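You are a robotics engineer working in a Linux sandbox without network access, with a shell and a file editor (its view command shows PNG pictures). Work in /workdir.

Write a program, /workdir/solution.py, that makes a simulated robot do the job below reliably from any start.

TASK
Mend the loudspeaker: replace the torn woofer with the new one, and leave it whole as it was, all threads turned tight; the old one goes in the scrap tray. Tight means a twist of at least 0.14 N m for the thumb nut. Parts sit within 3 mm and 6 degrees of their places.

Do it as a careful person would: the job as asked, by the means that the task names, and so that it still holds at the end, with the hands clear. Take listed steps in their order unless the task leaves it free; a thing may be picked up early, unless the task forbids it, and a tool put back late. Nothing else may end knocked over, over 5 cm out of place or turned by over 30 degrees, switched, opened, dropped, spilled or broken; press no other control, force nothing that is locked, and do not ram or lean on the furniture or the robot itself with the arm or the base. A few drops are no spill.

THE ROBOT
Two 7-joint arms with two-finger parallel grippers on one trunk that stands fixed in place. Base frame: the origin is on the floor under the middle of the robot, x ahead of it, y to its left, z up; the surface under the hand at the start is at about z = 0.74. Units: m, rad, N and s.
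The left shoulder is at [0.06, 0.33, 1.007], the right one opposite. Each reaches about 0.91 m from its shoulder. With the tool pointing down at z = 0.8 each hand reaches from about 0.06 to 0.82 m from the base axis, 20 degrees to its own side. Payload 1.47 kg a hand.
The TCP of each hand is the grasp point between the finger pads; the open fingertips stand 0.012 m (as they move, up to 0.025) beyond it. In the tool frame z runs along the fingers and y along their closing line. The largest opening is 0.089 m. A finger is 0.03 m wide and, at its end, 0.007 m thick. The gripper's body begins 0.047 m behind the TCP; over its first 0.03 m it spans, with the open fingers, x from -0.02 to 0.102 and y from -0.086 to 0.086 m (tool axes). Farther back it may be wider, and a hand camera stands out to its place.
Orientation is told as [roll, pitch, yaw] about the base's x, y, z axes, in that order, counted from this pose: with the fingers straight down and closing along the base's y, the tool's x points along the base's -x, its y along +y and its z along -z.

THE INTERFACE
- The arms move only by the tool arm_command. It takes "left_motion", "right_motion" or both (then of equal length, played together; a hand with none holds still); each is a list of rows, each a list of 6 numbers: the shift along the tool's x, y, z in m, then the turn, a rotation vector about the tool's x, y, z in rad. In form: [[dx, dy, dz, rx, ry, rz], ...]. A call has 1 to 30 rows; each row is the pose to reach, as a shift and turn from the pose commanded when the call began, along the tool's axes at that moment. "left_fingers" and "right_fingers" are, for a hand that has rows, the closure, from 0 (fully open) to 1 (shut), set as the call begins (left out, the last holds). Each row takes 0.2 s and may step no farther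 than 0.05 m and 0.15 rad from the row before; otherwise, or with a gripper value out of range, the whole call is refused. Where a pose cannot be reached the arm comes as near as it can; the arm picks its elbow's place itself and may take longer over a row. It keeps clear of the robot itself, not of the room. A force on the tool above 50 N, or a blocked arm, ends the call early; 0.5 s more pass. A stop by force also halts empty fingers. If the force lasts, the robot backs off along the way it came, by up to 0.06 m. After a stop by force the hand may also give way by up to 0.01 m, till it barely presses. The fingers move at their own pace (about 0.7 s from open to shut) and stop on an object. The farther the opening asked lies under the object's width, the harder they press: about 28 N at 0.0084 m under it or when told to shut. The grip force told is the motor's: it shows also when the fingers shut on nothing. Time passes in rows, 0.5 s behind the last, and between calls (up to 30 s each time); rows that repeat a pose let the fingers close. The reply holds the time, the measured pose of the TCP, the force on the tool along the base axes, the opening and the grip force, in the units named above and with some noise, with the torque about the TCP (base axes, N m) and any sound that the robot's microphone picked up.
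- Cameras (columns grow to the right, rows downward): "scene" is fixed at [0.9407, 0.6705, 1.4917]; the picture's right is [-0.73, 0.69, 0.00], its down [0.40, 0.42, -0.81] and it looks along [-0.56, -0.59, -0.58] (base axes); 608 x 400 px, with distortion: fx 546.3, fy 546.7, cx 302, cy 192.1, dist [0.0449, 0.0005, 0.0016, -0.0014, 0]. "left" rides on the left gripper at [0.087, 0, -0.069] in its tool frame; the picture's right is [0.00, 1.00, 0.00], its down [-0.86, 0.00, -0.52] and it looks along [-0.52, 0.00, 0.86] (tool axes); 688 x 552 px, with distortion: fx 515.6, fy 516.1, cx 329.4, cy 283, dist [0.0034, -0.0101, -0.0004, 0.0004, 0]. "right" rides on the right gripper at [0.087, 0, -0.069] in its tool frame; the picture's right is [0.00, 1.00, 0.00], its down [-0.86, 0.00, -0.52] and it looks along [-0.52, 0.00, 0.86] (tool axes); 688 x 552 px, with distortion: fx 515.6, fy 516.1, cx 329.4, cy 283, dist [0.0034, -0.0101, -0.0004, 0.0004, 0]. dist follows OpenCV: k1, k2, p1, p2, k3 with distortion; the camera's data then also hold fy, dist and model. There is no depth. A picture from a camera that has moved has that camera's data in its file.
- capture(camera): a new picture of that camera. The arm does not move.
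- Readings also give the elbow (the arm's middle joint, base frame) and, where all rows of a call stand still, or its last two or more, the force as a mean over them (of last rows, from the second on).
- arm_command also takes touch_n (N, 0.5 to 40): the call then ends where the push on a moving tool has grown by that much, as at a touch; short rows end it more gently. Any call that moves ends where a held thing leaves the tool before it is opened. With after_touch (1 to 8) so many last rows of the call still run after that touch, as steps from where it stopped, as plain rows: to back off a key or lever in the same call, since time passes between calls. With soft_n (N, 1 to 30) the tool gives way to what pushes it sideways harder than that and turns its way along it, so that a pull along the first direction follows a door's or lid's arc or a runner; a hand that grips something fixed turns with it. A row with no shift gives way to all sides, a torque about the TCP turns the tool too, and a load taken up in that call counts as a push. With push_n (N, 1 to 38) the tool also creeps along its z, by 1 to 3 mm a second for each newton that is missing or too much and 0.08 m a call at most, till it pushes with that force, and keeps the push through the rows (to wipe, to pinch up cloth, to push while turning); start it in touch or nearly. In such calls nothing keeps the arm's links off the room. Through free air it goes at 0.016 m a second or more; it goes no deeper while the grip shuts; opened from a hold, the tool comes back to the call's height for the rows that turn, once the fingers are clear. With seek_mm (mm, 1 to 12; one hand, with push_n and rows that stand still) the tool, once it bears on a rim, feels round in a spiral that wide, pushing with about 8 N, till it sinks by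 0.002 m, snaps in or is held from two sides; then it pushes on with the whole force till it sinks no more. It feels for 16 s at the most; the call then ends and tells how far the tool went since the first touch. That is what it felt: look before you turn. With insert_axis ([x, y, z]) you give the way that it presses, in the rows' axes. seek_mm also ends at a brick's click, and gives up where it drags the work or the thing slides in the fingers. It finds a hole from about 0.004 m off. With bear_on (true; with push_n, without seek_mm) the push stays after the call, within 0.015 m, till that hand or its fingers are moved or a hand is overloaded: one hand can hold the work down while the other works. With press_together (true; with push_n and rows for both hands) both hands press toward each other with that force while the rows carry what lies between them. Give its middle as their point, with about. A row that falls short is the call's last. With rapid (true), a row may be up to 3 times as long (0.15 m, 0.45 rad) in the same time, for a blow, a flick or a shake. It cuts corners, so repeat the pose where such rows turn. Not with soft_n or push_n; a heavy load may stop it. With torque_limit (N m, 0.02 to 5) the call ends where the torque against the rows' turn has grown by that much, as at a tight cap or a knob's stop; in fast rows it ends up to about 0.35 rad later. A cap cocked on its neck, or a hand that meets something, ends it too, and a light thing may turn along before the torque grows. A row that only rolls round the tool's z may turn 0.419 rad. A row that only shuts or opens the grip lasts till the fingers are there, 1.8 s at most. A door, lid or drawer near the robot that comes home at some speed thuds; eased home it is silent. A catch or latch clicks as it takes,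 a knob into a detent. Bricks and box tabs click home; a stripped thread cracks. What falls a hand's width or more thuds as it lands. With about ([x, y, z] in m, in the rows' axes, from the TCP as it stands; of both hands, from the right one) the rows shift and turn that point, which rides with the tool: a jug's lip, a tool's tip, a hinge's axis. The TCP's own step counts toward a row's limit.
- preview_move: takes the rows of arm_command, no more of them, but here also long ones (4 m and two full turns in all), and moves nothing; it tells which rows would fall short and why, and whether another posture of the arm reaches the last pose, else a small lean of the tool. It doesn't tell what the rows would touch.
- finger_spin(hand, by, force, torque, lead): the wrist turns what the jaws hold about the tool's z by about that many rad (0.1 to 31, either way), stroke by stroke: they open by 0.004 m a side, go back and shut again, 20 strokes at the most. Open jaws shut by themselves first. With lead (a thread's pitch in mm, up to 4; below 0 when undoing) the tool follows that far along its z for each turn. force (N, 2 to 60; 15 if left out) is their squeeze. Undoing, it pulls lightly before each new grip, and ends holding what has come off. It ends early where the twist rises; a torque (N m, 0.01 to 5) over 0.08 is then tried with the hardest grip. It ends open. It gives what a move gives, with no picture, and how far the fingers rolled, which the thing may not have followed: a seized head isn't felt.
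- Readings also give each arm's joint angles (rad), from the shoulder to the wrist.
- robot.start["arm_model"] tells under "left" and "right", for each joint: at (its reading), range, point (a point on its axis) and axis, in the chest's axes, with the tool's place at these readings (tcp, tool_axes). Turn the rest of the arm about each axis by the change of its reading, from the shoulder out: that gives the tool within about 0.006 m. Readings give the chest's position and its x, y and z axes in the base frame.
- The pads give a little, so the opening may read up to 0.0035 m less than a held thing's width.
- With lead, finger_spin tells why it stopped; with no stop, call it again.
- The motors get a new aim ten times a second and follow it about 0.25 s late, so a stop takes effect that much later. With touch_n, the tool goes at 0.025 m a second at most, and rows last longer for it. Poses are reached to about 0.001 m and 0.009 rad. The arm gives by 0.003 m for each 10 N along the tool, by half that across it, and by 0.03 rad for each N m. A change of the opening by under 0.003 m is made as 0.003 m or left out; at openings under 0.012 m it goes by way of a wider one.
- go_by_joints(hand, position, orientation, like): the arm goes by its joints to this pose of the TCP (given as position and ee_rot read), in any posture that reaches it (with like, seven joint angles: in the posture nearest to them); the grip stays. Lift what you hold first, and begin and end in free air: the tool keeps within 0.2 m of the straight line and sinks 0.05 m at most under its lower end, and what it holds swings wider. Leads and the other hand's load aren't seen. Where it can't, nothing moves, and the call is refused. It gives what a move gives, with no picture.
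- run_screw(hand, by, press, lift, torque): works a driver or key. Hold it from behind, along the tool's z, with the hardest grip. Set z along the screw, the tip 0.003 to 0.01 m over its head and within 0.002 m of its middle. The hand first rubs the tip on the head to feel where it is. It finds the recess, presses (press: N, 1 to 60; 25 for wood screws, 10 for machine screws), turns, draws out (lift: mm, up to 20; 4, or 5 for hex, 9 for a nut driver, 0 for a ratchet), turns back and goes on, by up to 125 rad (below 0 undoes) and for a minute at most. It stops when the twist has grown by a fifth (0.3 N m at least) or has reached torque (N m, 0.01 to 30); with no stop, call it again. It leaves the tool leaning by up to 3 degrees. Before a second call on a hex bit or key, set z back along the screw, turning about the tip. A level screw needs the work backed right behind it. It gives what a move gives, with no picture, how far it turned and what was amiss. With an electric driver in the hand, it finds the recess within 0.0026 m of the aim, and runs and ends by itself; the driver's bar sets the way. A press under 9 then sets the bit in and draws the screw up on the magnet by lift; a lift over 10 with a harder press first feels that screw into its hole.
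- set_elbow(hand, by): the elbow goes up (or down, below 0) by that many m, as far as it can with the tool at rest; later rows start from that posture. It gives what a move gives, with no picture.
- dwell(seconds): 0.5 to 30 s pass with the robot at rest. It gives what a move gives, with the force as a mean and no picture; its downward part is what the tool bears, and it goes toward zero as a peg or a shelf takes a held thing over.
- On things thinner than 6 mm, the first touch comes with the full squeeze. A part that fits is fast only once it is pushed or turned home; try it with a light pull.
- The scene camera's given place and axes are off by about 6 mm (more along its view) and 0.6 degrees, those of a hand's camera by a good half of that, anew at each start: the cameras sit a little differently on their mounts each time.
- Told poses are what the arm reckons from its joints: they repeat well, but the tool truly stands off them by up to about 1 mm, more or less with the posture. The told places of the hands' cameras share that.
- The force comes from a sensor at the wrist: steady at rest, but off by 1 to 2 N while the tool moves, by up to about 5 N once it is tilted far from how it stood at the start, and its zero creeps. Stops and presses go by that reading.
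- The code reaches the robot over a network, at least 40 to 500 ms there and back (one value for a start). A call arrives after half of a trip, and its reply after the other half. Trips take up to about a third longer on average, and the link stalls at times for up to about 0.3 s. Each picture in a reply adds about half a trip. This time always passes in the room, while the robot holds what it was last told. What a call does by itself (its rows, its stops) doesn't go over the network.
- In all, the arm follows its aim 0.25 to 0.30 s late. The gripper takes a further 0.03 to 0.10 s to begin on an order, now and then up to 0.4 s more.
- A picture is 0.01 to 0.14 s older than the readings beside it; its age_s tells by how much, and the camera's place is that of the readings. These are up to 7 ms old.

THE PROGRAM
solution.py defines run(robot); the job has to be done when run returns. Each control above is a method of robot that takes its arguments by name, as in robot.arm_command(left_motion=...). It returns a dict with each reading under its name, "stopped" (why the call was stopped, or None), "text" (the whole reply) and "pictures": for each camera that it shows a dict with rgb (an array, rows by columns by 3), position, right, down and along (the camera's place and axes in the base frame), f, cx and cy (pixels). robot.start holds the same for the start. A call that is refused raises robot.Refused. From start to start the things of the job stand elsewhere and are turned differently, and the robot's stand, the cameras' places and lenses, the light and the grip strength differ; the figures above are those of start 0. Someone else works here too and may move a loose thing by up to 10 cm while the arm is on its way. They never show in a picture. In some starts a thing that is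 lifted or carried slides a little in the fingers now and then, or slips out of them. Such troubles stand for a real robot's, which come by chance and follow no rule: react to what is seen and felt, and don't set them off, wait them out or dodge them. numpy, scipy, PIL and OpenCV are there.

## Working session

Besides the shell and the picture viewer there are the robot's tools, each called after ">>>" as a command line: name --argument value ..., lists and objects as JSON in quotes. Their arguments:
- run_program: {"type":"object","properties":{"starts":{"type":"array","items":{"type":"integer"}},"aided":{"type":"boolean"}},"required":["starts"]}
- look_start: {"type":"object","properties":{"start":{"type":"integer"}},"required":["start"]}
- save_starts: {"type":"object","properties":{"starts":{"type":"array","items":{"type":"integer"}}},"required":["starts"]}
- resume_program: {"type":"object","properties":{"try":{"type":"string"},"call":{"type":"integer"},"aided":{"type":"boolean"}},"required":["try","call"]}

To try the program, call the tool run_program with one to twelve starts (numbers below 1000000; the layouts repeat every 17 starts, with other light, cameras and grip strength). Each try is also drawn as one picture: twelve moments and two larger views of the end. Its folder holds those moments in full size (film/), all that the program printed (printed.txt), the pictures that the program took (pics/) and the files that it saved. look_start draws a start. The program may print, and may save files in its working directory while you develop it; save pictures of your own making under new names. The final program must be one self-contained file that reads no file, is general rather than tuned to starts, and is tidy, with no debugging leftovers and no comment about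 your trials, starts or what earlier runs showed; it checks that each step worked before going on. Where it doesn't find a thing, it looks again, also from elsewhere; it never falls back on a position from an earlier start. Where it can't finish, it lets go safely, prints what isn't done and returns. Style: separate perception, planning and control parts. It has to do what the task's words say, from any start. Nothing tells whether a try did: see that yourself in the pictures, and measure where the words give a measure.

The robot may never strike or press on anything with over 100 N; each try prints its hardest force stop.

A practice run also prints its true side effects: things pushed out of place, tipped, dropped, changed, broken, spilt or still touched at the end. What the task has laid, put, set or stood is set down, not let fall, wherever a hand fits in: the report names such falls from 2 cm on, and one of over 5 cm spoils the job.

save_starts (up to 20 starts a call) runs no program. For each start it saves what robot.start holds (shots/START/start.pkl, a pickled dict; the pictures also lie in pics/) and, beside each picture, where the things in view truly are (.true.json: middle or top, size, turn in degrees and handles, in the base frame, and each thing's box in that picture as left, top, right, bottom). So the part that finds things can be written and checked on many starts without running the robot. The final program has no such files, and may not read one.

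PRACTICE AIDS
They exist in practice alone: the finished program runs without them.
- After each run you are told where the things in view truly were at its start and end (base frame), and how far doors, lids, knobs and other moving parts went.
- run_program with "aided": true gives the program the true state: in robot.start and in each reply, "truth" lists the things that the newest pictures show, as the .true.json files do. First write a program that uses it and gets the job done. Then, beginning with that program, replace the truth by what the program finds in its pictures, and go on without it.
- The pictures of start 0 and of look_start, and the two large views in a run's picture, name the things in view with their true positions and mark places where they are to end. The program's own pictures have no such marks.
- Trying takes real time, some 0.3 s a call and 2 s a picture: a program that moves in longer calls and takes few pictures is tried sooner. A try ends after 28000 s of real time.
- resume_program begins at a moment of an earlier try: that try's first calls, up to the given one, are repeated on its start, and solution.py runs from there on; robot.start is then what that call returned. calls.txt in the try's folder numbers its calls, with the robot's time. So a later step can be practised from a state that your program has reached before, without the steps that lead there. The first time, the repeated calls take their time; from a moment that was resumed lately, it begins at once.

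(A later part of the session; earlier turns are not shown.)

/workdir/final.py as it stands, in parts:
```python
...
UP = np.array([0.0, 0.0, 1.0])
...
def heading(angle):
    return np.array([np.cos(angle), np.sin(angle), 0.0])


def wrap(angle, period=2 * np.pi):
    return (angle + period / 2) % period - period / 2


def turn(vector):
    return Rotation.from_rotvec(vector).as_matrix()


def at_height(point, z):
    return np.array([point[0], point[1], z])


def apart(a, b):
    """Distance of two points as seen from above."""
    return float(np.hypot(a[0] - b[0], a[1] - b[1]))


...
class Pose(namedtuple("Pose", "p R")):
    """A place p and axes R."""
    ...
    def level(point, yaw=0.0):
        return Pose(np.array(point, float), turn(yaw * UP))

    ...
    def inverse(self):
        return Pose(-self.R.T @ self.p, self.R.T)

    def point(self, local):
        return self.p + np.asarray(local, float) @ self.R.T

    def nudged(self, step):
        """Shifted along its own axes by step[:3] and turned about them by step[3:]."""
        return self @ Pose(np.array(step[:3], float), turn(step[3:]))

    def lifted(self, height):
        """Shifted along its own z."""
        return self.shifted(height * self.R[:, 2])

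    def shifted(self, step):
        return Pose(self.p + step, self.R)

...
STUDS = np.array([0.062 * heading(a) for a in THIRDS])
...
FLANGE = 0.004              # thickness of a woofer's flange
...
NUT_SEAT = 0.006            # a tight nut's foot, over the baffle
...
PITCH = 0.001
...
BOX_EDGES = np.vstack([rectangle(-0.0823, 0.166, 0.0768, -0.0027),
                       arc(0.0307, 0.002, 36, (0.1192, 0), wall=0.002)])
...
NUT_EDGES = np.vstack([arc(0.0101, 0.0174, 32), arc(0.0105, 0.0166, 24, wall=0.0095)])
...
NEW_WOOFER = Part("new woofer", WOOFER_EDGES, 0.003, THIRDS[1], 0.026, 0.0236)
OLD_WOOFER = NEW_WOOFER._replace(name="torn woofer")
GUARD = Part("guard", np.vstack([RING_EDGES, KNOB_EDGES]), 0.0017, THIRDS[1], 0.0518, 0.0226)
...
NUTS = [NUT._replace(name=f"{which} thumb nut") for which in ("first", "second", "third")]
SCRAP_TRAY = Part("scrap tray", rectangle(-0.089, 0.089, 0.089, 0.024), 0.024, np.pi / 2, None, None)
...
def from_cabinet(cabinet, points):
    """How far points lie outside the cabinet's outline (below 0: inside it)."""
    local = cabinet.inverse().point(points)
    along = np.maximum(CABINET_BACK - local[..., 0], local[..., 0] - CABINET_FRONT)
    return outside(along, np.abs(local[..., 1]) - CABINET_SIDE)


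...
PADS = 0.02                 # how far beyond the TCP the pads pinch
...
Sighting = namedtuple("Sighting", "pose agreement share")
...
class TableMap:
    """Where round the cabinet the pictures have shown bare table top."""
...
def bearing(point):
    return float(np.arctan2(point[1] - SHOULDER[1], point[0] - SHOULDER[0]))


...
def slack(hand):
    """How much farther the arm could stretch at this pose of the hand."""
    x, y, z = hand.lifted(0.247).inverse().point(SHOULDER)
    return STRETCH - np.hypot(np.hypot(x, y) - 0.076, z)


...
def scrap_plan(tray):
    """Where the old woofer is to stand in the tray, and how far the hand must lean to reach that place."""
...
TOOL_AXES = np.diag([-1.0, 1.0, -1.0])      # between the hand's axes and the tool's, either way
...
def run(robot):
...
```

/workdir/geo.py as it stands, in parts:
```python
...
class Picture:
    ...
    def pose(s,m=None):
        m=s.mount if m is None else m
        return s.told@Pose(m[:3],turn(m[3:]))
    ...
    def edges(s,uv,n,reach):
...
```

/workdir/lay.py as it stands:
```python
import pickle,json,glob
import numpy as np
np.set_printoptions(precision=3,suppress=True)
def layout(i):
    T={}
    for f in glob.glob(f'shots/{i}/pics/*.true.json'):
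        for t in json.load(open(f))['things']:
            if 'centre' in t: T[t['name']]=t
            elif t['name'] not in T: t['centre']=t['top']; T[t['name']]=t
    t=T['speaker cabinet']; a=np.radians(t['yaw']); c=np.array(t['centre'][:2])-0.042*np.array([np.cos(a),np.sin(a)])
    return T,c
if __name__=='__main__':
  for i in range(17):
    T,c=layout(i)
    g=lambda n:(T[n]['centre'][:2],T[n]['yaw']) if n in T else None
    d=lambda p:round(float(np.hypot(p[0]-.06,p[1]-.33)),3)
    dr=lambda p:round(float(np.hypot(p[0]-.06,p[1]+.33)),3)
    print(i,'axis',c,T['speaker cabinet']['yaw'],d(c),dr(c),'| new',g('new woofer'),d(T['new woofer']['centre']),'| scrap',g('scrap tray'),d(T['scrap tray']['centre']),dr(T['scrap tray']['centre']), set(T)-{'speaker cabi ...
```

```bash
            raise Trouble(f"the fingers met something on the way to the {self.nut.name}")
        arm.grip(self.nut)

    def lift_off(self):
        arm = self.arm
        if arm.feel(arm.aim.lifted(0.004), 5, stride=0.002):
            raise Trouble(f"the {self.nut.name} is still caught on its stud")
        hold = Pose.level([0, 0, -NUT.grip - 0.002])
        arm.load = Load(self.nut, hold, Pose.level(np.zeros(3)))

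    def undo(self):
        """Ends with the nut off its stud, in the fingers."""
        self.take_hold()
        for _ in range(MOST_STROKES):
            self.stroke(self.span, pull=True)
            if not self.holds():
                return self.lift_off()
            self.regrip()
        raise Trouble(f"the {self.nut.name} does not come off")

    def engage(self):
        """With the fingers on a nut that rests on its stud: start the thread, or else take the nut up again."""
        arm = self.arm
        arm.load = None
        arm.move(arm.aim.lifted(-0.001))
        if not self.stroke(max(self.span, -4.5), pull=True, torque_limit=SNUG) and not self.holds():
            self.lift_off()
            raise Trouble(f"the {self.nut.name} did not take the thread")

    def tighten(self):
        """Turn on in small steps, reading the twist at rest. Gives the highest twist."""
        twists = []
        while len(twists) < 16 and max(twists, default=0.0) < TIGHT:
            self.stroke(-0.06)
            twists.append(self.arm.twist - self.free_twist)
        return max(twists)

    def do_up(self):
        """Ends with the nut tight and the fingers open."""
        arm = self.arm
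        self.take_hold()
        if self.foot > NUT_LOOSE - 0.002:
            self.engage()
            self.regrip()
        for _ in range(MOST_STROKES):
            snug = self.stroke(self.span, torque_limit=SNUG)
            self.regrip()
            if not snug:
                continue
            twist = self.tighten()
            if SNUG < twist < TIGHT:
                self.regrip()
                arm.fingers(NUT_OPENING)
                arm.call("finger_spin", hand=arm.side, by=2.0, lead=1000 * PITCH, force=50, torque=TIGHT)
                twist = TIGHT if "torque asked" in (arm.stopped or "") else twist
            if twist >= TIGHT:
                arm.fingers(NUT_OPENING)
                return arm.move(arm.aim.lifted(0.03))
            self.regrip()
        raise Trouble(f"the {self.nut.name} does not come tight")


# --------------------------------------------------------------------------
# Control: the job
#
# Each step looks first. It tells True if it finds its work done; otherwise it
# acts and is run again, so that everything it does is checked by the next look.
# --------------------------------------------------------------------------

MOST_PASSES = 9


class Repair:
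    def __init__(self, robot):
        self.bench = Bench(robot)
        self.home = None            # where the cabinet stood at first
        self.tight = set()

    def steps(self):
        yield "finding the loudspeaker and the new woofer", self.get_ready
        yield "bringing the nuts within reach", self.draw_near
        for index, nut in enumerate(NUTS):
            yield f"taking off the {nut.name}", partial(self.take_off_nut, index)
        yield "taking off the guard", self.take_off_guard
        yield "putting the torn woofer in the scrap tray", self.scrap_woofer
        yield "fitting the new woofer", partial(self.fit, NEW_WOOFER, 0.0)
        yield "fitting the guard", partial(self.fit, GUARD, FLANGE)
        for index, nut in enumerate(NUTS):
            yield f"tightening the {nut.name}", partial(self.put_on_nut, index)
        yield "leaving the loudspeaker where it stood", self.push_back
        yield "seeing that the torn woofer is still in the scrap tray", self.scrap_woofer

    def achieve(self, step):
        reason = "it would not stay done"
        for _ in range(MOST_PASSES):
            try:
                self.bench.free_hand()
                if step():
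                    return
            except Trouble as trouble:
                reason = str(trouble)
                print(f"Trouble: {reason}.")
        raise Trouble(reason)

    def get_ready(self):
        bench = self.bench
        if self.home is None:
            bench.calibrate()
            self.home = bench.cabinet
            bench.places[OLD_WOOFER.name] = self.home
            bench.places[GUARD.name] = self.home.lifted(FLANGE)
            for nut, stud in zip(NUTS, self.home.point(STUDS)):
                bench.places[nut.name] = Pose.level(stud + NUT_SEAT * UP)
        new = bench.find(NEW_WOOFER)
        bench.rests[NEW_WOOFER.name] = bench.places[NEW_WOOFER.name] = Pose.level(
            new.p, self.home.yaw + wrap(new.yaw - self.home.yaw, NEW_WOOFER.period))
        bench.find(SCRAP_TRAY)
        return True

    def slide_cabinet(self, shift):
        """Draw the whole loudspeaker over the table by the guard's knob."""
        bench, arm = self.bench, self.bench.arm
        guard = bench.cabinet.lifted(FLANGE)
        across = np.arctan2(shift[1], shift[0]) + np.pi / 2 - guard.yaw
        spin = min((across, across + np.pi), key=lambda a: abs(wrist_angle(grip_pose(GUARD, guard, a))))
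        bench.close_on(GUARD, guard, spin)
        give = 0.003 * shift / np.linalg.norm(shift)
        arm.move(arm.aim.shifted(shift + give), stride=0.003)
        arm.move(arm.aim.shifted(-give))
        arm.fingers(GUARD.width + 0.011)
        for part in (CABINET, OLD_WOOFER, GUARD):
            bench.places[part.name] = bench.places[part.name].shifted(shift)

    def draw_near(self):
        self.bench.look_at_cabinet()
        farthest = max(self.bench.cabinet.point(STUDS), key=lambda stud: apart(stud, SHOULDER))
        excess = apart(farthest, SHOULDER) - NUT_REACH
        if excess > 0.002:
            self.slide_cabinet(-(excess + 0.003) * heading(bearing(farthest)))
        return excess <= 0.002

    def push_back(self):
        self.bench.look_at_cabinet()
        back = at_height(self.home.p - self.bench.cabinet.p, 0.0)
        if 0.02 < np.linalg.norm(back) < 0.08:
            self.slide_cabinet(back)
            return False
        return True

    def look_at_stud(self, index):
        """The stud's foot, and the pose of the nut on it or None."""
        bench = self.bench
        bench.look_at_cabinet()
        stud = bench.cabinet.point(STUDS[index])
        pose = nut_on_stud(bench.views, stud)
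        if pose is not None:
            bench.places[NUTS[index].name] = pose
        return stud, pose

    def take_off_nut(self, index):
        bench, nut = self.bench, NUTS[index]
        _, pose = self.look_at_stud(index)
        if pose is not None:
            Thread(bench, nut, pose.p, 1).undo()
        else:
            pose = bench.find(nut)
            if is_parked(bench.cabinet, pose.p):
                return True
            bench.pick_nut(nut, pose, 0.0)
        bench.park_nut()
        return False

    def take_off_guard(self):
        bench = self.bench
        if from_cabinet(bench.cabinet, bench.find(GUARD).p) > 0.06:
            bench.rests[GUARD.name] = bench.places[GUARD.name]
            return True
        place = bench.free_place()
        bench.look_at_cabinet()
        bench.rests[GUARD.name] = bench.cabinet.lifted(FLANGE)
        pose = bench.find(GUARD)
        bench.pick(GUARD, pose, ear_spin(GUARD, pose, None, bench.cabinet))
        bench.set_down(place)
        return False

    def scrap_woofer(self):
        bench = self.bench
        tray = bench.find(SCRAP_TRAY)
        pose = bench.find(OLD_WOOFER)
        if stands_in(tray, pose):
            return True
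        place, lean = scrap_plan(tray)
        if place is None:
            raise Trouble("the scrap tray is out of reach")
        if pose.tilt < 0.04:
            bench.rests[OLD_WOOFER.name] = pose
        bench.pick(OLD_WOOFER, pose, ear_spin(OLD_WOOFER, pose, None, bench.cabinet, lean), lean)
        bench.set_down(place)
        return False

    def fit(self, part, rise):
        bench = self.bench
        bench.look_at_cabinet()
        seat, pose = bench.cabinet.lifted(rise), bench.find(part)
        if sits_at(part, pose, seat):
            return True
        if pose.tilt < 0.04 and from_cabinet(bench.cabinet, pose.p) > 0.06:
            bench.rests[part.name] = pose
        bench.pick(part, pose, ear_spin(part, pose, seat, bench.cabinet))
        bench.seat(seat)
        return False

    def put_on_nut(self, index):
        bench, arm, nut = self.bench, self.bench.arm, NUTS[index]
        stud, pose = self.look_at_stud(index)
        if pose is None:
            self.tight.discard(index)
            bench.pick_nut(nut, bench.find(nut), 2.3)
            self.start_nut(nut, stud)
        elif index not in self.tight:
            Thread(bench, nut, pose.p, -1).do_up()
            self.tight.add(index)
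        elif pose.p[2] - stud[2] < NUT_SEAT + 0.003:
            return True
        else:
            Thread(bench, nut, pose.p, 1).undo()
            bench.park_nut()
        return False

    def start_nut(self, nut, stud):
        """Set the held nut on the stud and give it its first turn."""
        bench, arm = self.bench, self.bench.arm
        thread = Thread(bench, nut, stud + NUT_LOOSE * UP, -1)
        bench.carry_nut(stud + (STUD_HEIGHT + 0.004) * UP, thread.start)
        if bench.check_hold():
            raise Trouble(f"the {nut.name} has slid in the fingers")
        resting = Pose(stud + NUT_LOOSE * UP, turn((thread.start - arm.pose.yaw) * UP) @ bench.held_pose().R)
        resting = Pose.level(resting.p, resting.yaw)
        arm.settle(bench.hand_for(resting.lifted(0.005)))
        thread.zero_the_sensor()
        bench.lower_on(resting, 2)
        bench.places[nut.name] = resting
        thread.engage()
        arm.fingers(NUT_OPENING)


def run(robot):
    repair = Repair(robot)
    steps = list(repair.steps())
    try:
        repair.bench.clear_the_way()
        while steps:
            repair.achieve(steps[0][1])
            steps.pop(0)
    except Trouble as trouble:
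        print(f"Stopped: {trouble}. Not done: " + "; ".join(name for name, _ in steps) + ".")
    try:
        repair.bench.withdraw()
    except Trouble as trouble:
        print(f"The hand could not be taken clear: {trouble}.")
    if not steps:
        print("The loudspeaker is mended and the torn woofer is in the scrap tray.")
E
python3 - <<'E'
s=open('/workdir/src/a_head.py').read()
s=s.replace('from collections import namedtuple\n','from collections import namedtuple\nfrom functools import partial\n')
open('/workdir/src/a_head.py','w').write(s)
s=open('/workdir/src/c_plan.py').read()
s=s.replace('''def way_round(''','''def is_parked(cabinet, point):
    """Whether a nut stands on the baffle, safe from its edges and clear of guard and woofer."""
    return (from_cabinet(cabinet, point) < -0.009 and apart(point, cabinet.p) > 0.073
            and all(apart(point, stud) > 0.024 for stud in cabinet.point(STUDS)))


def way_round(''')
open('/workdir/src/c_plan.py','w').write(s)
E
cat > src/z_dev.py <<'E'


# ---- development harness (not part of the final program) ----
import pickle, traceback, time
np.set_printoptions(precision=4, suppress=True, linewidth=250)
_LOG = open('log.txt', 'w', buffering=1)
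_S = dict(n=0, t=0.0, truth={}, meta=[])
def log(*a): print(*a, file=_LOG)
def _where():
    return '>'.join(f.name for f in traceback.extract_stack() if f.name in _NAMES)[-60:]
_NAMES = {n for c in (Bench, Thread, Repair) for n in vars(c)} - {'achieve', 'hop', '__init__'} | {'settle', 'feel', 'grip', 'fingers'}
def _true(reply):
    seen = {}
    for t in reply.get('truth') or []:
        if 'centre' in t: seen.setdefault(t['name'], []).append(t)
    _S['truth'] = seen
    return seen
def _tpose(name):
    key = {'cabinet': 'speaker cabinet', 'guard': 'wire guard'}.get(name, 'thumb nut' if 'nut' in name else name)
    out = []
    for t in _S['truth'].get(key, []):
        a = np.radians(t['yaw']); c = np.array(t['centre'])
        p = {'speaker cabinet': at_height(c - 0.042 * heading(a), 0.862), 'wire guard': c - 0.007 * heading(a) - 0.0185 * UP,
             'thumb nut': c - 0.009 * UP, 'scrap tray': at_height(c, 0.74)}.get(key, c - 0.007 * heading(a) + 0.0187 * UP)
        out.append((p, t['yaw'], t['tilt']))
    return out
def _cmp(name, pose):
    ts = _tpose(name)
    if pose is None or not ts: return str(ts)
    p, y, tilt = min(ts, key=lambda t: np.linalg.norm(t[0] - pose.p))
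    return 'p %s y %.1f tilt %.1f | err mm %s true yaw %s tilt %s' % (pose.p, np.degrees(pose.yaw), np.degrees(pose.tilt), (1000 * (pose.p - p)).round(1), y, tilt)
class _Robot:
    def __init__(s, robot): s.r = robot; s.start = robot.start; s.Refused = robot.Refused
    def __getattr__(s, name):
        def call(**kw):
            try: r = getattr(s.r, name)(**kw)
            except s.Refused as e: log('REFUSED', name, e, kw); raise
            _S['n'] += 1
            if name == 'capture':
                seen = _true(r); a = _S.get('bench').arm
                _S['meta'].append(dict(n=_S['n'], where=_where(), truth=r.get('truth'), mount=a.mount, opening=a.opening, pose=tuple(a.pose), cam=kw['camera'], load=a.load and (a.load.part.name, tuple(a.load.hold))))
                pickle.dump(_S['meta'], open('meta.pkl', 'wb'))
                log(_S['n'], 'pic', _where())
                return r
            side = 'right' if 'right_motion' in kw else 'left'
            extra = [l for l in r['text'].split('\n') if not l.startswith(('left_', 'right_', 'chest', 'clock', 'truth', 'left joints allow', 'right joints allow', 'stopped', 'stops so far'))]
            f = r.get(side + '_mean force', r[side + '_contact_force'])
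            log(_S['n'], 't%.0f' % r['clock'], _where(), 'p', np.array(r[side + '_position']), 'o', np.array(r[side + '_ee_rot']), 'F', np.array(f), 'Mz', r[side + '_moment'][2], 'w', r[side + '_grip_width'],
                'q7', r[side + '_joint angles'][6], ('STOP ' + r['stopped'].split(';')[0][11:70]) if r['stopped'] else '', extra or '')
            return r
        return call
def _wrap(owner, name, show):
    old = owner[name] if isinstance(owner, dict) else getattr(owner, name)
    def new(*a, **k):
        out = old(*a, **k)
        try: log('   #', name, show(out, *a))
        except Exception: log(traceback.format_exc())
        return out
    if isinstance(owner, dict): owner[name] = new
    else: setattr(owner, name, new)
_G = globals()
_wrap(_G, 'recognise', lambda o, pics, part, *a: (part.name, _cmp(part.name, o), o and round(judge(pics, part.edges, o).agreement, 2)))
_wrap(_G, 'cabinet_exactly', lambda o, pics, p: (_cmp('cabinet', o), [round(judge(pics, e, o).agreement, 2) for e in CABINET_STAGES]))
_wrap(_G, 'nut_on_stud', lambda o, pics, stud: (_cmp('nut', o), o and ((1000 * (o.p - stud)).round(1), round(judge(pics, NUT.edges, o).agreement, 2))))
_wrap(_G, 'pose_in_hand', lambda o, pic, part, hand, e: (part.name, _cmp(part.name, o.pose), 'a %.2f' % o.agreement, 'change', (1000 * (e.inverse() @ o.pose).p).round(1), round(np.degrees((e.inverse() @ o.pose).tilt), 1)))
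_wrap(Bench, 'close_on', lambda o, b, part, pose, *a: (part.name, 'moved', (1000 * (o.p - pose.p)).round(1)))
_wrap(Bench, 'calibrate', lambda o, b: (b.baffle, b.arm.mount))
_wrap(Bench, 'free_place', lambda o, b: o)
_wrap(Bench, 'check_hold', lambda o, b: o and 'SLID')
_wrap(_G, 'scrap_plan', lambda o, t: o)
_init = Trouble.__init__
Trouble.__init__ = lambda s, m: (log('TROUBLE', _S['n'], m), _init(s, m))[1]
_achieve = Repair.achieve
def _ach(s, step):
    _S['bench'] = s.bench
    log('== STEP', getattr(step, 'func', step).__name__, [getattr(a, 'name', a) for a in getattr(step, 'args', [])])
    return _achieve(s, step)
Repair.achieve = _ach
_run = run
def run(robot):
    try: _run(_Robot(robot))
    except Exception: log(traceback.format_exc()); print('EXC', traceback.format_exc()[-600:])
E
cat > mk.sh <<'E'
#!/bin/bash
cd /workdir; cat src/[a-f]_*.py > final.py
if [ "$1" = final ]; then cp final.py solution.py; else cat final.py src/z_dev.py $1 > solution.py; fi
python3 -m pyflakes final.py 2>/dev/null; cd tmp && python3 -c "exec(open('../solution.py').read())" && wc -l ../final.py
E
chmod +x mk.sh; ./mk.sh
```

```text
1402 ../final.py
```

```bash
cd /workdir; cat > mock.py <<'E'
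import sys
exec(open('final.py').read())
from lay import layout
np.set_printoptions(precision=4, suppress=True, linewidth=200)
class Refused(Exception): pass
class Mock:
    Refused=Refused
    def __init__(s,i,slip=0.0,seed=0):
        T,c=layout(i); a=np.radians(T['speaker cabinet']['yaw']); s.cab=Pose.level([*c,0.862],a)
        b=np.radians(T['new woofer']['yaw'])
        s.P={'torn woofer':s.cab,'guard':s.cab.lifted(FLANGE),'new woofer':Pose.level(at_height(T['new woofer']['centre'],0.8)-0.007*heading(b),b)}
        s.tray=Pose.level(at_height(T['scrap tray']['centre'],0.74),np.radians(T['scrap tray']['yaw'])); s.blue=s.P['new woofer'].p
        s.turn={}
        for n,st in zip(NUTS,s.cab.point(STUDS)): s.P[n.name]=Pose.level(st+NUT_SEAT*UP); s.turn[n.name]=0.0
        s.h={'left':Pose.level([0.4,0.2,1.1]),'right':Pose.level([0.38,-0.1,1.1])}; s.w=0.089; s.held=None; s.t=0; s.fz=0; s.mz=0; s.q=0
        s.start=s.reply(); s.pics=0; s.minslack=1; s.maxq=0; s.slip=slip; s.rng=np.random.default_rng(seed); s.air=0; s.calls=0
    def reply(s,stopped=None):
        r=dict(stopped=stopped,text='',clock=s.t)
        for k,h in s.h.items():
            r.update({k+'_position':list(h.p),k+'_ee_rot':list(Rotation.from_matrix(h.R).as_euler('xyz')),k+'_contact_force':[0,0,s.fz],k+'_moment':[0,0,s.mz],k+'_grip_width':s.w,k+'_joint angles':[0]*6+[s.q*0.94]})
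        return r
    def capture(s,camera): s.pics+=1; return dict(pictures={camera:None})
    def go_by_joints(s,hand,position,orientation,like): s.h[hand]=Pose.level(position,orientation[2]); s.q=0; return s.reply()
    def floor(s,name,p):
        on=from_cabinet(s.cab,p)<0
        if 'nut' in name: return 0.874 if any(apart(p,t)<0.003 for t in s.cab.point(STUDS)) else 0.862 if on else 0.74
        if name=='guard': return 0.866 if on else 0.74
        return (0.862 if apart(p,s.cab.p)<0.003 else 0.918) if on else 0.8 if min(apart(p,s.tray.p),apart(p,s.blue))<0.07 else 0.796
    def drop(s):
        n=s.held; s.held=None
        if n and n not in s.turn: p=s.P[n]; s.P[n]=Pose.level(at_height(p.p,s.floor(n,p.p)),p.yaw)
    def arm_command(s,left_motion=None,right_motion=None,left_fingers=None,touch_n=None,torque_limit=None,**kw):
        side='left' if left_motion else 'right'; rows=np.array(left_motion or right_motion); assert len(rows)<=30,len(rows)
        prev=np.zeros(6); s.calls+=1
        for r in rows:
            d=r-prev; ang=(Rotation.from_rotvec(prev[3:]).inv()*Rotation.from_rotvec(r[3:])).magnitude(); prev=r
            assert np.linalg.norm(d[:3])<=0.05 and ang<=(0.419 if np.abs(d[[0,1,3,4]]).max()<1e-9 else 0.15),(r,d)
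        h0=s.h[side]; s.t+=0.8; s.fz=0
        if left_fingers is not None:
            assert 0<=left_fingers<=1
            if left_fingers==1:
                s.w=0
                for part in [GUARD,OLD_WOOFER,NEW_WOOFER]+NUTS:
                    if np.linalg.norm(s.P[part.name].point([0,0,part.grip-PADS])-h0.point([0,0,-PADS]))<0.009: s.held=part.name; s.w=part.width; s.hold=h0.inverse()@s.P[part.name]
            else: s.w=0.089*(1-left_fingers); s.drop(); s.mz=0
        for r in rows:
            h=h0.nudged((r.reshape(2,3)@TOOL_AXES).ravel()); old=s.h[side]; s.t+=0.2; dy=wrap(h.yaw-old.yaw); n=s.held
            if side=='left':
                s.q+=dy-wrap(bearing(h.p)-bearing(old.p)); s.maxq=max(s.maxq,abs(s.q*0.94)); s.minslack=min(s.minslack,slack(h))
                if s.w==0 and touch_n and apart(h.p,s.cab.p)<0.01 and h.p[2]<0.9275: return s.reply('touch')
            s.h[side]=h
            if not n or side=='right': continue
            if n=='guard' and len(s.turn)==3:
                d=at_height(h.p-old.p,0); s.cab=s.cab.shifted(d)
                for k in s.P:
                    if k!='new woofer' or from_cabinet(s.cab,s.P[k].p)<0:
                        if from_cabinet(s.cab,s.P[k].p)<0: s.P[k]=s.P[k].shifted(d)
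                continue
            if n in s.turn:
                s.turn[n]+=dy; s.mz=max(0,-s.turn[n]*0.5); s.P[n]=Pose.level(at_height(s.P[n].p,0.868+s.turn[n]*PITCH/2/np.pi))
                s.fz=-5 if (h@s.hold).p[2]-s.P[n].p[2]>0.0012 else 0
                if s.turn[n]>38: del s.turn[n]
                if torque_limit and s.mz>torque_limit: return s.reply('torque')
                continue
            p=h@s.hold; f=s.floor(n,p.p)
            if 'nut' in n and f==0.874 and p.p[2]<0.8742 and dy<-0.2: s.turn[n]=37.5; s.P[n]=Pose.level(at_height(p.p,f)); s.hold=h.inverse()@s.P[n]; continue
            if p.p[2]<f-1e-4 and touch_n and h.p[2]<old.p[2]: s.h[side]=h.shifted((f-p.p[2])*UP); s.P[n]=s.h[side]@s.hold; return s.reply('touch')
            assert p.p[2]>f-0.002,(n,p.p,f)
            s.P[n]=p
            if p.p[2]>f+0.003:
                s.air+=0.2
                if s.rng.random()<s.slip: s.drop(); s.w=0; return s.reply('left the tool')
        return s.reply()
def truth(part,near):
    if part.name=='cabinet': return M.cab
    if part is SCRAP_TRAY: return M.tray
    if 'nut' in part.name: return min((M.P[n.name] for n in NUTS),key=lambda p:np.linalg.norm(p.p-near))
    return M.P[part.name]
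class Picture:
    def __init__(s,*a): s.mount=np.zeros(6)
def detect(pic,part,centre,radius):
    ts=[M.P[n.name] for n in NUTS] if 'nut' in part.name else [truth(part,centre)]
    return [Sighting(t,0.9,1) for t in ts if apart(t.p,centre)<radius and abs(t.p[2]-centre[2])<0.015]
def refine(pics,edges,guess,*a,**k):
    ts=[M.cab] if len(edges)>len(BOX_EDGES)-1 and (edges[0]==BOX_EDGES[0]).all() else [M.tray] if edges is SCRAP_TRAY.edges else [M.P[p.name] for p in [GUARD,OLD_WOOFER,NEW_WOOFER]+NUTS if p.edges is edges]
    t=min(ts,key=lambda p:np.linalg.norm(p.p-guess.p))
    if edges is NUT_EDGES: t=Pose(t.p,guess.R)
    return Sighting(t,0.9 if np.linalg.norm(t.p-guess.p)<0.012 else 0.2,1)
def coloured_as(pic,part,pose): return 'woofer' not in part.name or np.linalg.norm(M.P[part.name].p-pose.p)<1e-6
def pose_in_hand(pic,part,hand,e): return Sighting(e,0.9,1)
def _add(s,pic): s.bare=(s.points[...,0]>0.33)&(np.linalg.norm((s.points-M.tray.p)[...,:2],axis=2)>0.12)&(np.linalg.norm((s.points-M.blue)[...,:2],axis=2)>0.12)
TableMap.add=_add
for i in range(17):
    M=Mock(i,float(sys.argv[1]) if len(sys.argv)>1 else 0,i); run(M)
    print(i,'t %.0f calls %d pics %d air %.0f slack %.3f q %.2f'%(M.t,M.calls,M.pics,M.air,M.minslack,M.maxq),np.round(list(M.turn.values()),2),'old off %.3f'%apart(M.P['torn woofer'].p,M.tray.p),scrap_plan(M.tray)[1],np.degrees(wrap(M.P['guard'].yaw-M.cab.yaw)).round(),np.degrees(wrap(M.P['new woofer'].yaw-M.cab.yaw)).round())
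E
python3 mock.py 2>&1 | grep -v "is mended" | tail -40
```

```text
0 t 950 calls 433 pics 78 air 53 slack -0.000 q 2.63 [-0.5  -0.45 -0.47] old off 0.000 0 -0.0 0.0
1 t 979 calls 448 pics 78 air 54 slack -0.000 q 2.63 [-0.44 -0.49 -0.47] old off 0.000 0 0.0 -0.0
2 t 969 calls 448 pics 78 air 51 slack -0.000 q 2.63 [-0.45 -0.49 -0.47] old off 0.000 0 -0.0 0.0
3 t 944 calls 434 pics 78 air 51 slack -0.001 q 2.63 [-0.47 -0.46 -0.47] old off 0.020 0 0.0 -0.0
4 t 979 calls 450 pics 78 air 53 slack -0.000 q 2.63 [-0.46 -0.49 -0.47] old off 0.000 0 0.0 -0.0
5 t 948 calls 434 pics 78 air 52 slack 0.024 q 2.63 [-0.47 -0.46 -0.47] old off 0.000 0 0.0 0.0
6 t 965 calls 435 pics 78 air 55 slack 0.011 q 2.63 [-0.49 -0.47 -0.52] old off 0.000 0 0.0 0.0
7 t 957 calls 432 pics 78 air 55 slack 0.030 q 2.63 [-0.48 -0.47 -0.47] old off 0.000 0 0.0 -0.0
8 t 968 calls 442 pics 78 air 53 slack -0.000 q 2.63 [-0.47 -0.49 -0.47] old off 0.000 0 -0.0 -0.0
9 t 964 calls 444 pics 78 air 52 slack -0.000 q 2.63 [-0.6  -0.49 -0.47] old off 0.000 0 0.0 0.0
10 t 973 calls 446 pics 78 air 52 slack 0.040 q 2.63 [-0.47 -0.44 -0.53] old off 0.000 0 0.0 -0.0
11 t 970 calls 446 pics 78 air 52 slack -0.000 q 2.63 [-0.56 -0.47 -0.47] old off 0.000 0 0.0 0.0
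12 t 974 calls 447 pics 78 air 52 slack -0.000 q 2.63 [-0.47 -0.48 -0.47] old off 0.020 0 -0.0 0.0
13 t 951 calls 434 pics 78 air 51 slack -0.010 q 2.63 [-0.47 -0.46 -0.47] old off 0.020 0.5 -0.0 0.0
14 t 944 calls 435 pics 78 air 52 slack 0.024 q 2.63 [-0.47 -0.49 -0.47] old off 0.000 0 -0.0 0.0
15 t 1006 calls 461 pics 84 air 58 slack -0.000 q 2.73 [-0.45 -0.47 -0.45] old off 0.000 0 0.0 0.0
16 t 962 calls 435 pics 78 air 52 slack -0.003 q 2.63 [-0.52 -0.47 -0.47] old off 0.010 0 0.0 0.0
```

```bash
cd /workdir; python3 mock.py 0.01 2>&1 | grep -v "is mended" | grep -v "slipped out" | tail -40
```

```text
0 t 994 calls 450 pics 87 air 50 slack -0.000 q 2.63 [-0.5  -0.45 -0.47] old off 0.000 0 -0.0 0.0
1 t 988 calls 449 pics 83 air 49 slack -0.000 q 2.63 [-0.44 -0.49 -0.47] old off 0.000 0 -0.0 -0.0
2 t 1008 calls 465 pics 91 air 46 slack -0.000 q 2.63 [-0.45 -0.49 -0.47] old off 0.049 0 -0.0 0.0
3 t 1039 calls 472 pics 99 air 53 slack -0.001 q 2.63 [-0.47 -0.46 -0.47] old off 0.020 0 -0.0 -0.0
4 t 982 calls 449 pics 78 air 52 slack -0.000 q 2.63 [-0.46 -0.49 -0.49] old off 0.000 0 0.0 -0.0
5 t 1028 calls 465 pics 98 air 44 slack 0.024 q 2.63 [-0.47 -0.46 -0.47] old off 0.024 0 0.0 -0.0
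6 t 998 calls 449 pics 85 air 55 slack 0.011 q 2.63 [-0.49 -0.47 -0.52] old off 0.000 0 0.0 0.0
Trouble: the third thumb nut is still caught on its stud.
7 t 1013 calls 460 pics 86 air 53 slack 0.030 q 2.63 [-0.48 -0.47 -0.47] old off 0.048 0 0.0 0.0
8 t 968 calls 442 pics 78 air 53 slack -0.000 q 2.63 [-0.47 -0.49 -0.47] old off 0.000 0 -0.0 -0.0
Trouble: the second thumb nut is still caught on its stud.
9 t 997 calls 458 pics 82 air 50 slack -0.000 q 2.63 [-0.6  -0.49 -0.47] old off 0.000 0 0.0 0.0
10 t 973 calls 446 pics 78 air 52 slack 0.040 q 2.63 [-0.47 -0.44 -0.53] old off 0.000 0 0.0 -0.0
11 t 970 calls 446 pics 78 air 52 slack -0.000 q 2.63 [-0.56 -0.47 -0.47] old off 0.000 0 0.0 0.0
12 t 1019 calls 464 pics 90 air 49 slack -0.000 q 2.63 [-0.47 -0.48 -0.47] old off 0.020 0 -0.0 0.0
13 t 1018 calls 454 pics 93 air 47 slack -0.010 q 2.63 [-0.47 -0.46 -0.47] old off 0.020 0.5 0.0 0.0
14 t 1031 calls 476 pics 97 air 53 slack 0.024 q 2.63 [-0.47 -0.49 -0.47] old off 0.000 0 0.0 0.0
15 t 1004 calls 460 pics 84 air 57 slack -0.000 q 2.73 [-0.45 -0.47 -0.45] old off 0.000 0 0.0 0.0
16 t 1020 calls 457 pics 90 air 47 slack -0.003 q 2.63 [-0.52 -0.47 -0.47] old off 0.010 0 -0.0 0.0
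```

```bash
cd /workdir; ./mk.sh
```

```text
1402 ../final.py
```

>>> run_program --starts '[0,10,13,15]' --aided true

```text
start 0: the program ran to its end; ended at 339 s after 184 calls; force stops 0; side effects: none; picture: runs/008_start0/film.png
truly, at the start (base frame, m): speaker cabinet middle [0.627, 0.128, 0.807], turned -78.0 degrees; new woofer middle [0.425, 0.396, 0.781], turned -119.0 degrees; wire guard middle [0.62, 0.162, 0.884], turned -78.0 degrees; thumb nut middle [0.632, 0.108, 0.877], turned -78.0 degrees; thumb nut middle [0.664, 0.211, 0.877], turned -78.0 degrees; thumb nut middle [0.559, 0.188, 0.877], turned -78.0 degrees; torn woofer middle [0.62, 0.162, 0.843], turned -78.0 degrees; scrap tray top [0.516, -0.178, 0.744], turned -69.0 degrees; blue spares tray middle [0.429, 0.402, 0.746], turned -119.0 degrees; scrap tray middle [0.516, -0.178, 0.752], turned -69.0 degrees
truly, at the end (base frame, m): speaker cabinet middle [0.619, 0.127, 0.807], turned -81.0 degrees; new woofer middle [0.425, 0.396, 0.781], turned -119.0 degrees; wire guard middle [0.614, 0.162, 0.884], turned -81.0 degrees; thumb nut middle [0.623, 0.107, 0.877], turned -81.0 degrees; thumb nut middle [0.662, 0.208, 0.877], turned -81.0 degrees; thumb nut middle [0.555, 0.192, 0.877], turned -81.0 degrees; torn woofer middle [0.614, 0.162, 0.843], turned -81.0 degrees; scrap tray top [0.516, -0.178, 0.744], turned -69.0 degrees
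Trouble: the first thumb nut is caught.
Trouble: the fingers met something on the way to the first thumb nut.
Trouble: the fingers met something on the way to the first thumb nut.
Trouble: the first thumb nut is caught.
Trouble: the fingers met something on the way to the first thumb nut.
Trouble: the fingers met something on the way to the first thumb nut.
Trouble: the first thumb nut is caught.
Trouble: the fingers met something on the way to the first thumb nut.
Trouble: the first thumb nut is caught.
Stopped: the first thumb nut is caught. Not done: taking off the first thumb nut; taking off the second thumb nut; taking off the third thumb nut; taking off the guard; putting the torn woofer in the scrap tray; fitting the new woofer; fitting the guard; tightening the first thumb nut; tightening the second thumb nut; tightening the third thumb nut; leaving the loudspeaker where it stood; seeing that the torn woofer is still in the scrap tray.

start 10: the program ran to its end; ended at 368 s after 196 calls; force stops 0; side effects: none; picture: runs/008_start10/film.png
truly, at the start (base frame, m): speaker cabinet middle [0.376, 0.075, 0.807], turned -60.0 degrees; new woofer middle [0.355, 0.341, 0.781], turned -102.0 degrees; wire guard middle [0.359, 0.105, 0.884], turned -60.0 degrees; thumb nut middle [0.386, 0.057, 0.877], turned -60.0 degrees; thumb nut middle [0.387, 0.165, 0.877], turned -60.0 degrees; thumb nut middle [0.293, 0.112, 0.877], turned -60.0 degrees; torn woofer middle [0.359, 0.105, 0.843], turned -60.0 degrees; scrap tray top [0.364, -0.213, 0.744], turned -87.0 degrees; scrap tray middle [0.364, -0.213, 0.752], turned -87.0 degrees; blue spares tray middle [0.357, 0.348, 0.746], turned -102.0 degrees
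truly, at the end (base frame, m): speaker cabinet middle [0.373, 0.073, 0.807], turned -62.0 degrees; new woofer middle [0.355, 0.341, 0.781], turned -102.0 degrees; wire guard middle [0.357, 0.103, 0.884], turned -62.0 degrees; thumb nut middle [0.382, 0.054, 0.877], turned -62.0 degrees; thumb nut middle [0.387, 0.163, 0.877], turned -62.0 degrees; thumb nut middle [0.291, 0.112, 0.877], turned -62.0 degrees; torn woofer middle [0.357, 0.103, 0.843], turned -62.0 degrees; scrap tray top [0.364, -0.213, 0.744], turned -87.0 degrees; scrap tray middle [0.364, -0.213, 0.752], turned -87.0 degrees
Trouble: the first thumb nut is caught.
Trouble: the first thumb nut is caught.
Trouble: the first thumb nut is caught.
Trouble: the first thumb nut is caught.
Trouble: the first thumb nut is caught.
Trouble: the first thumb nut is caught.
Trouble: the first thumb nut is caught.
Trouble: the first thumb nut is caught.
Trouble: the first thumb nut is caught.
Stopped: the first thumb nut is caught. Not done: taking off the first thumb nut; taking off the second thumb nut; taking off the third thumb nut; taking off the guard; putting the torn woofer in the scrap tray; fitting the new woofer; fitting the guard; tightening the first thumb nut; tightening the second thumb nut; tightening the third thumb nut; leaving the loudspeaker where it stood; seeing that the torn woofer is still in the scrap tray.

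start 13: the program ran to its end; ended at 421 s after 194 calls; force stops 0; side effects: none; picture: runs/008_start13/film.png
truly, at the start (base frame, m): speaker cabinet middle [0.613, 0.03, 0.807], turned -84.0 degrees; new woofer middle [0.538, 0.304, 0.781], turned -64.0 degrees; wire guard middle [0.609, 0.065, 0.884], turned -84.0 degrees; thumb nut middle [0.615, 0.01, 0.877], turned -84.0 degrees; thumb nut middle [0.658, 0.109, 0.877], turned -84.0 degrees; thumb nut middle [0.551, 0.097, 0.877], turned -84.0 degrees; torn woofer middle [0.609, 0.065, 0.843], turned -84.0 degrees; scrap tray top [0.646, -0.276, 0.744], turned -105.0 degrees
truly, at the end (base frame, m): speaker cabinet middle [0.601, 0.029, 0.807], turned -89.0 degrees; new woofer middle [0.538, 0.304, 0.781], turned -64.0 degrees; wire guard middle [0.601, 0.064, 0.884], turned -89.0 degrees; thumb nut middle [0.601, 0.009, 0.877], turned -90.0 degrees; thumb nut middle [0.654, 0.103, 0.877], turned -89.0 degrees; thumb nut middle [0.546, 0.102, 0.877], turned -89.0 degrees; torn woofer middle [0.601, 0.064, 0.843], turned -89.0 degrees; scrap tray top [0.646, -0.276, 0.744], turned -105.0 degrees
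Trouble: the fingers met something on the way to the first thumb nut.
Trouble: the first thumb nut is caught.
Trouble: the fingers met something on the way to the first thumb nut.
Trouble: the first thumb nut is caught.
Trouble: the fingers met something on the way to the first thumb nut.
Trouble: the first thumb nut is caught.
Trouble: the first thumb nut is caught.
Trouble: the first thumb nut is caught.
Trouble: the first thumb nut is caught.
Stopped: the first thumb nut is caught. Not done: taking off the first thumb nut; taking off the second thumb nut; taking off the third thumb nut; taking off the guard; putting the torn woofer in the scrap tray; fitting the new woofer; fitting the guard; tightening the first thumb nut; tightening the second thumb nut; tightening the third thumb nut; leaving the loudspeaker where it stood; seeing that the torn woofer is still in the scrap tray.

start 15: the program ran to its end; ended at 1806 s after 896 calls; force stops 0; side effects: none; picture: runs/008_start15/film.png
truly, at the start (base frame, m): speaker cabinet middle [0.684, 0.224, 0.807], turned -136.0 degrees; new woofer middle [0.48, 0.474, 0.781], turned -88.0 degrees; wire guard middle [0.709, 0.248, 0.884], turned -136.0 degrees; thumb nut middle [0.67, 0.21, 0.877], turned -136.0 degrees; thumb nut middle [0.774, 0.237, 0.877], turned -136.0 degrees; thumb nut middle [0.699, 0.314, 0.877], turned -136.0 degrees; torn woofer middle [0.709, 0.248, 0.843], turned -136.0 degrees; scrap tray top [0.579, -0.061, 0.744], turned -58.0 degrees; scrap tray middle [0.579, -0.061, 0.752], turned -58.0 degrees
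truly, at the end (base frame, m): speaker cabinet middle [0.668, 0.233, 0.807], turned -132.0 degrees; new woofer middle [0.691, 0.259, 0.843], turned -132.0 degrees; wire guard middle [0.691, 0.259, 0.884], turned -132.0 degrees; thumb nut middle [0.654, 0.217, 0.877], turned 174.0 degrees; thumb nut middle [0.757, 0.251, 0.877], turned -70.0 degrees; thumb nut middle [0.676, 0.323, 0.877], turned -149.0 degrees; torn woofer middle [0.575, -0.064, 0.781], turned -156.0 degrees; scrap tray top [0.579, -0.061, 0.744], turned -58.0 degrees
Trouble: the first thumb nut is still caught on its stud.
Trouble: the first thumb nut is still caught on its stud.
Trouble: the first thumb nut is still caught on its stud.
Trouble: the second thumb nut is still caught on its stud.
Trouble: the second thumb nut is still caught on its stud.
Trouble: the second thumb nut is still caught on its stud.
Trouble: the third thumb nut is still caught on its stud.
Trouble: the third thumb nut is still caught on its stud.
Trouble: the third thumb nut is still caught on its stud.
Stopped: it would not stay done. Not done: leaving the loudspeaker where it stood; seeing that the torn woofer is still in the scrap tray.
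```

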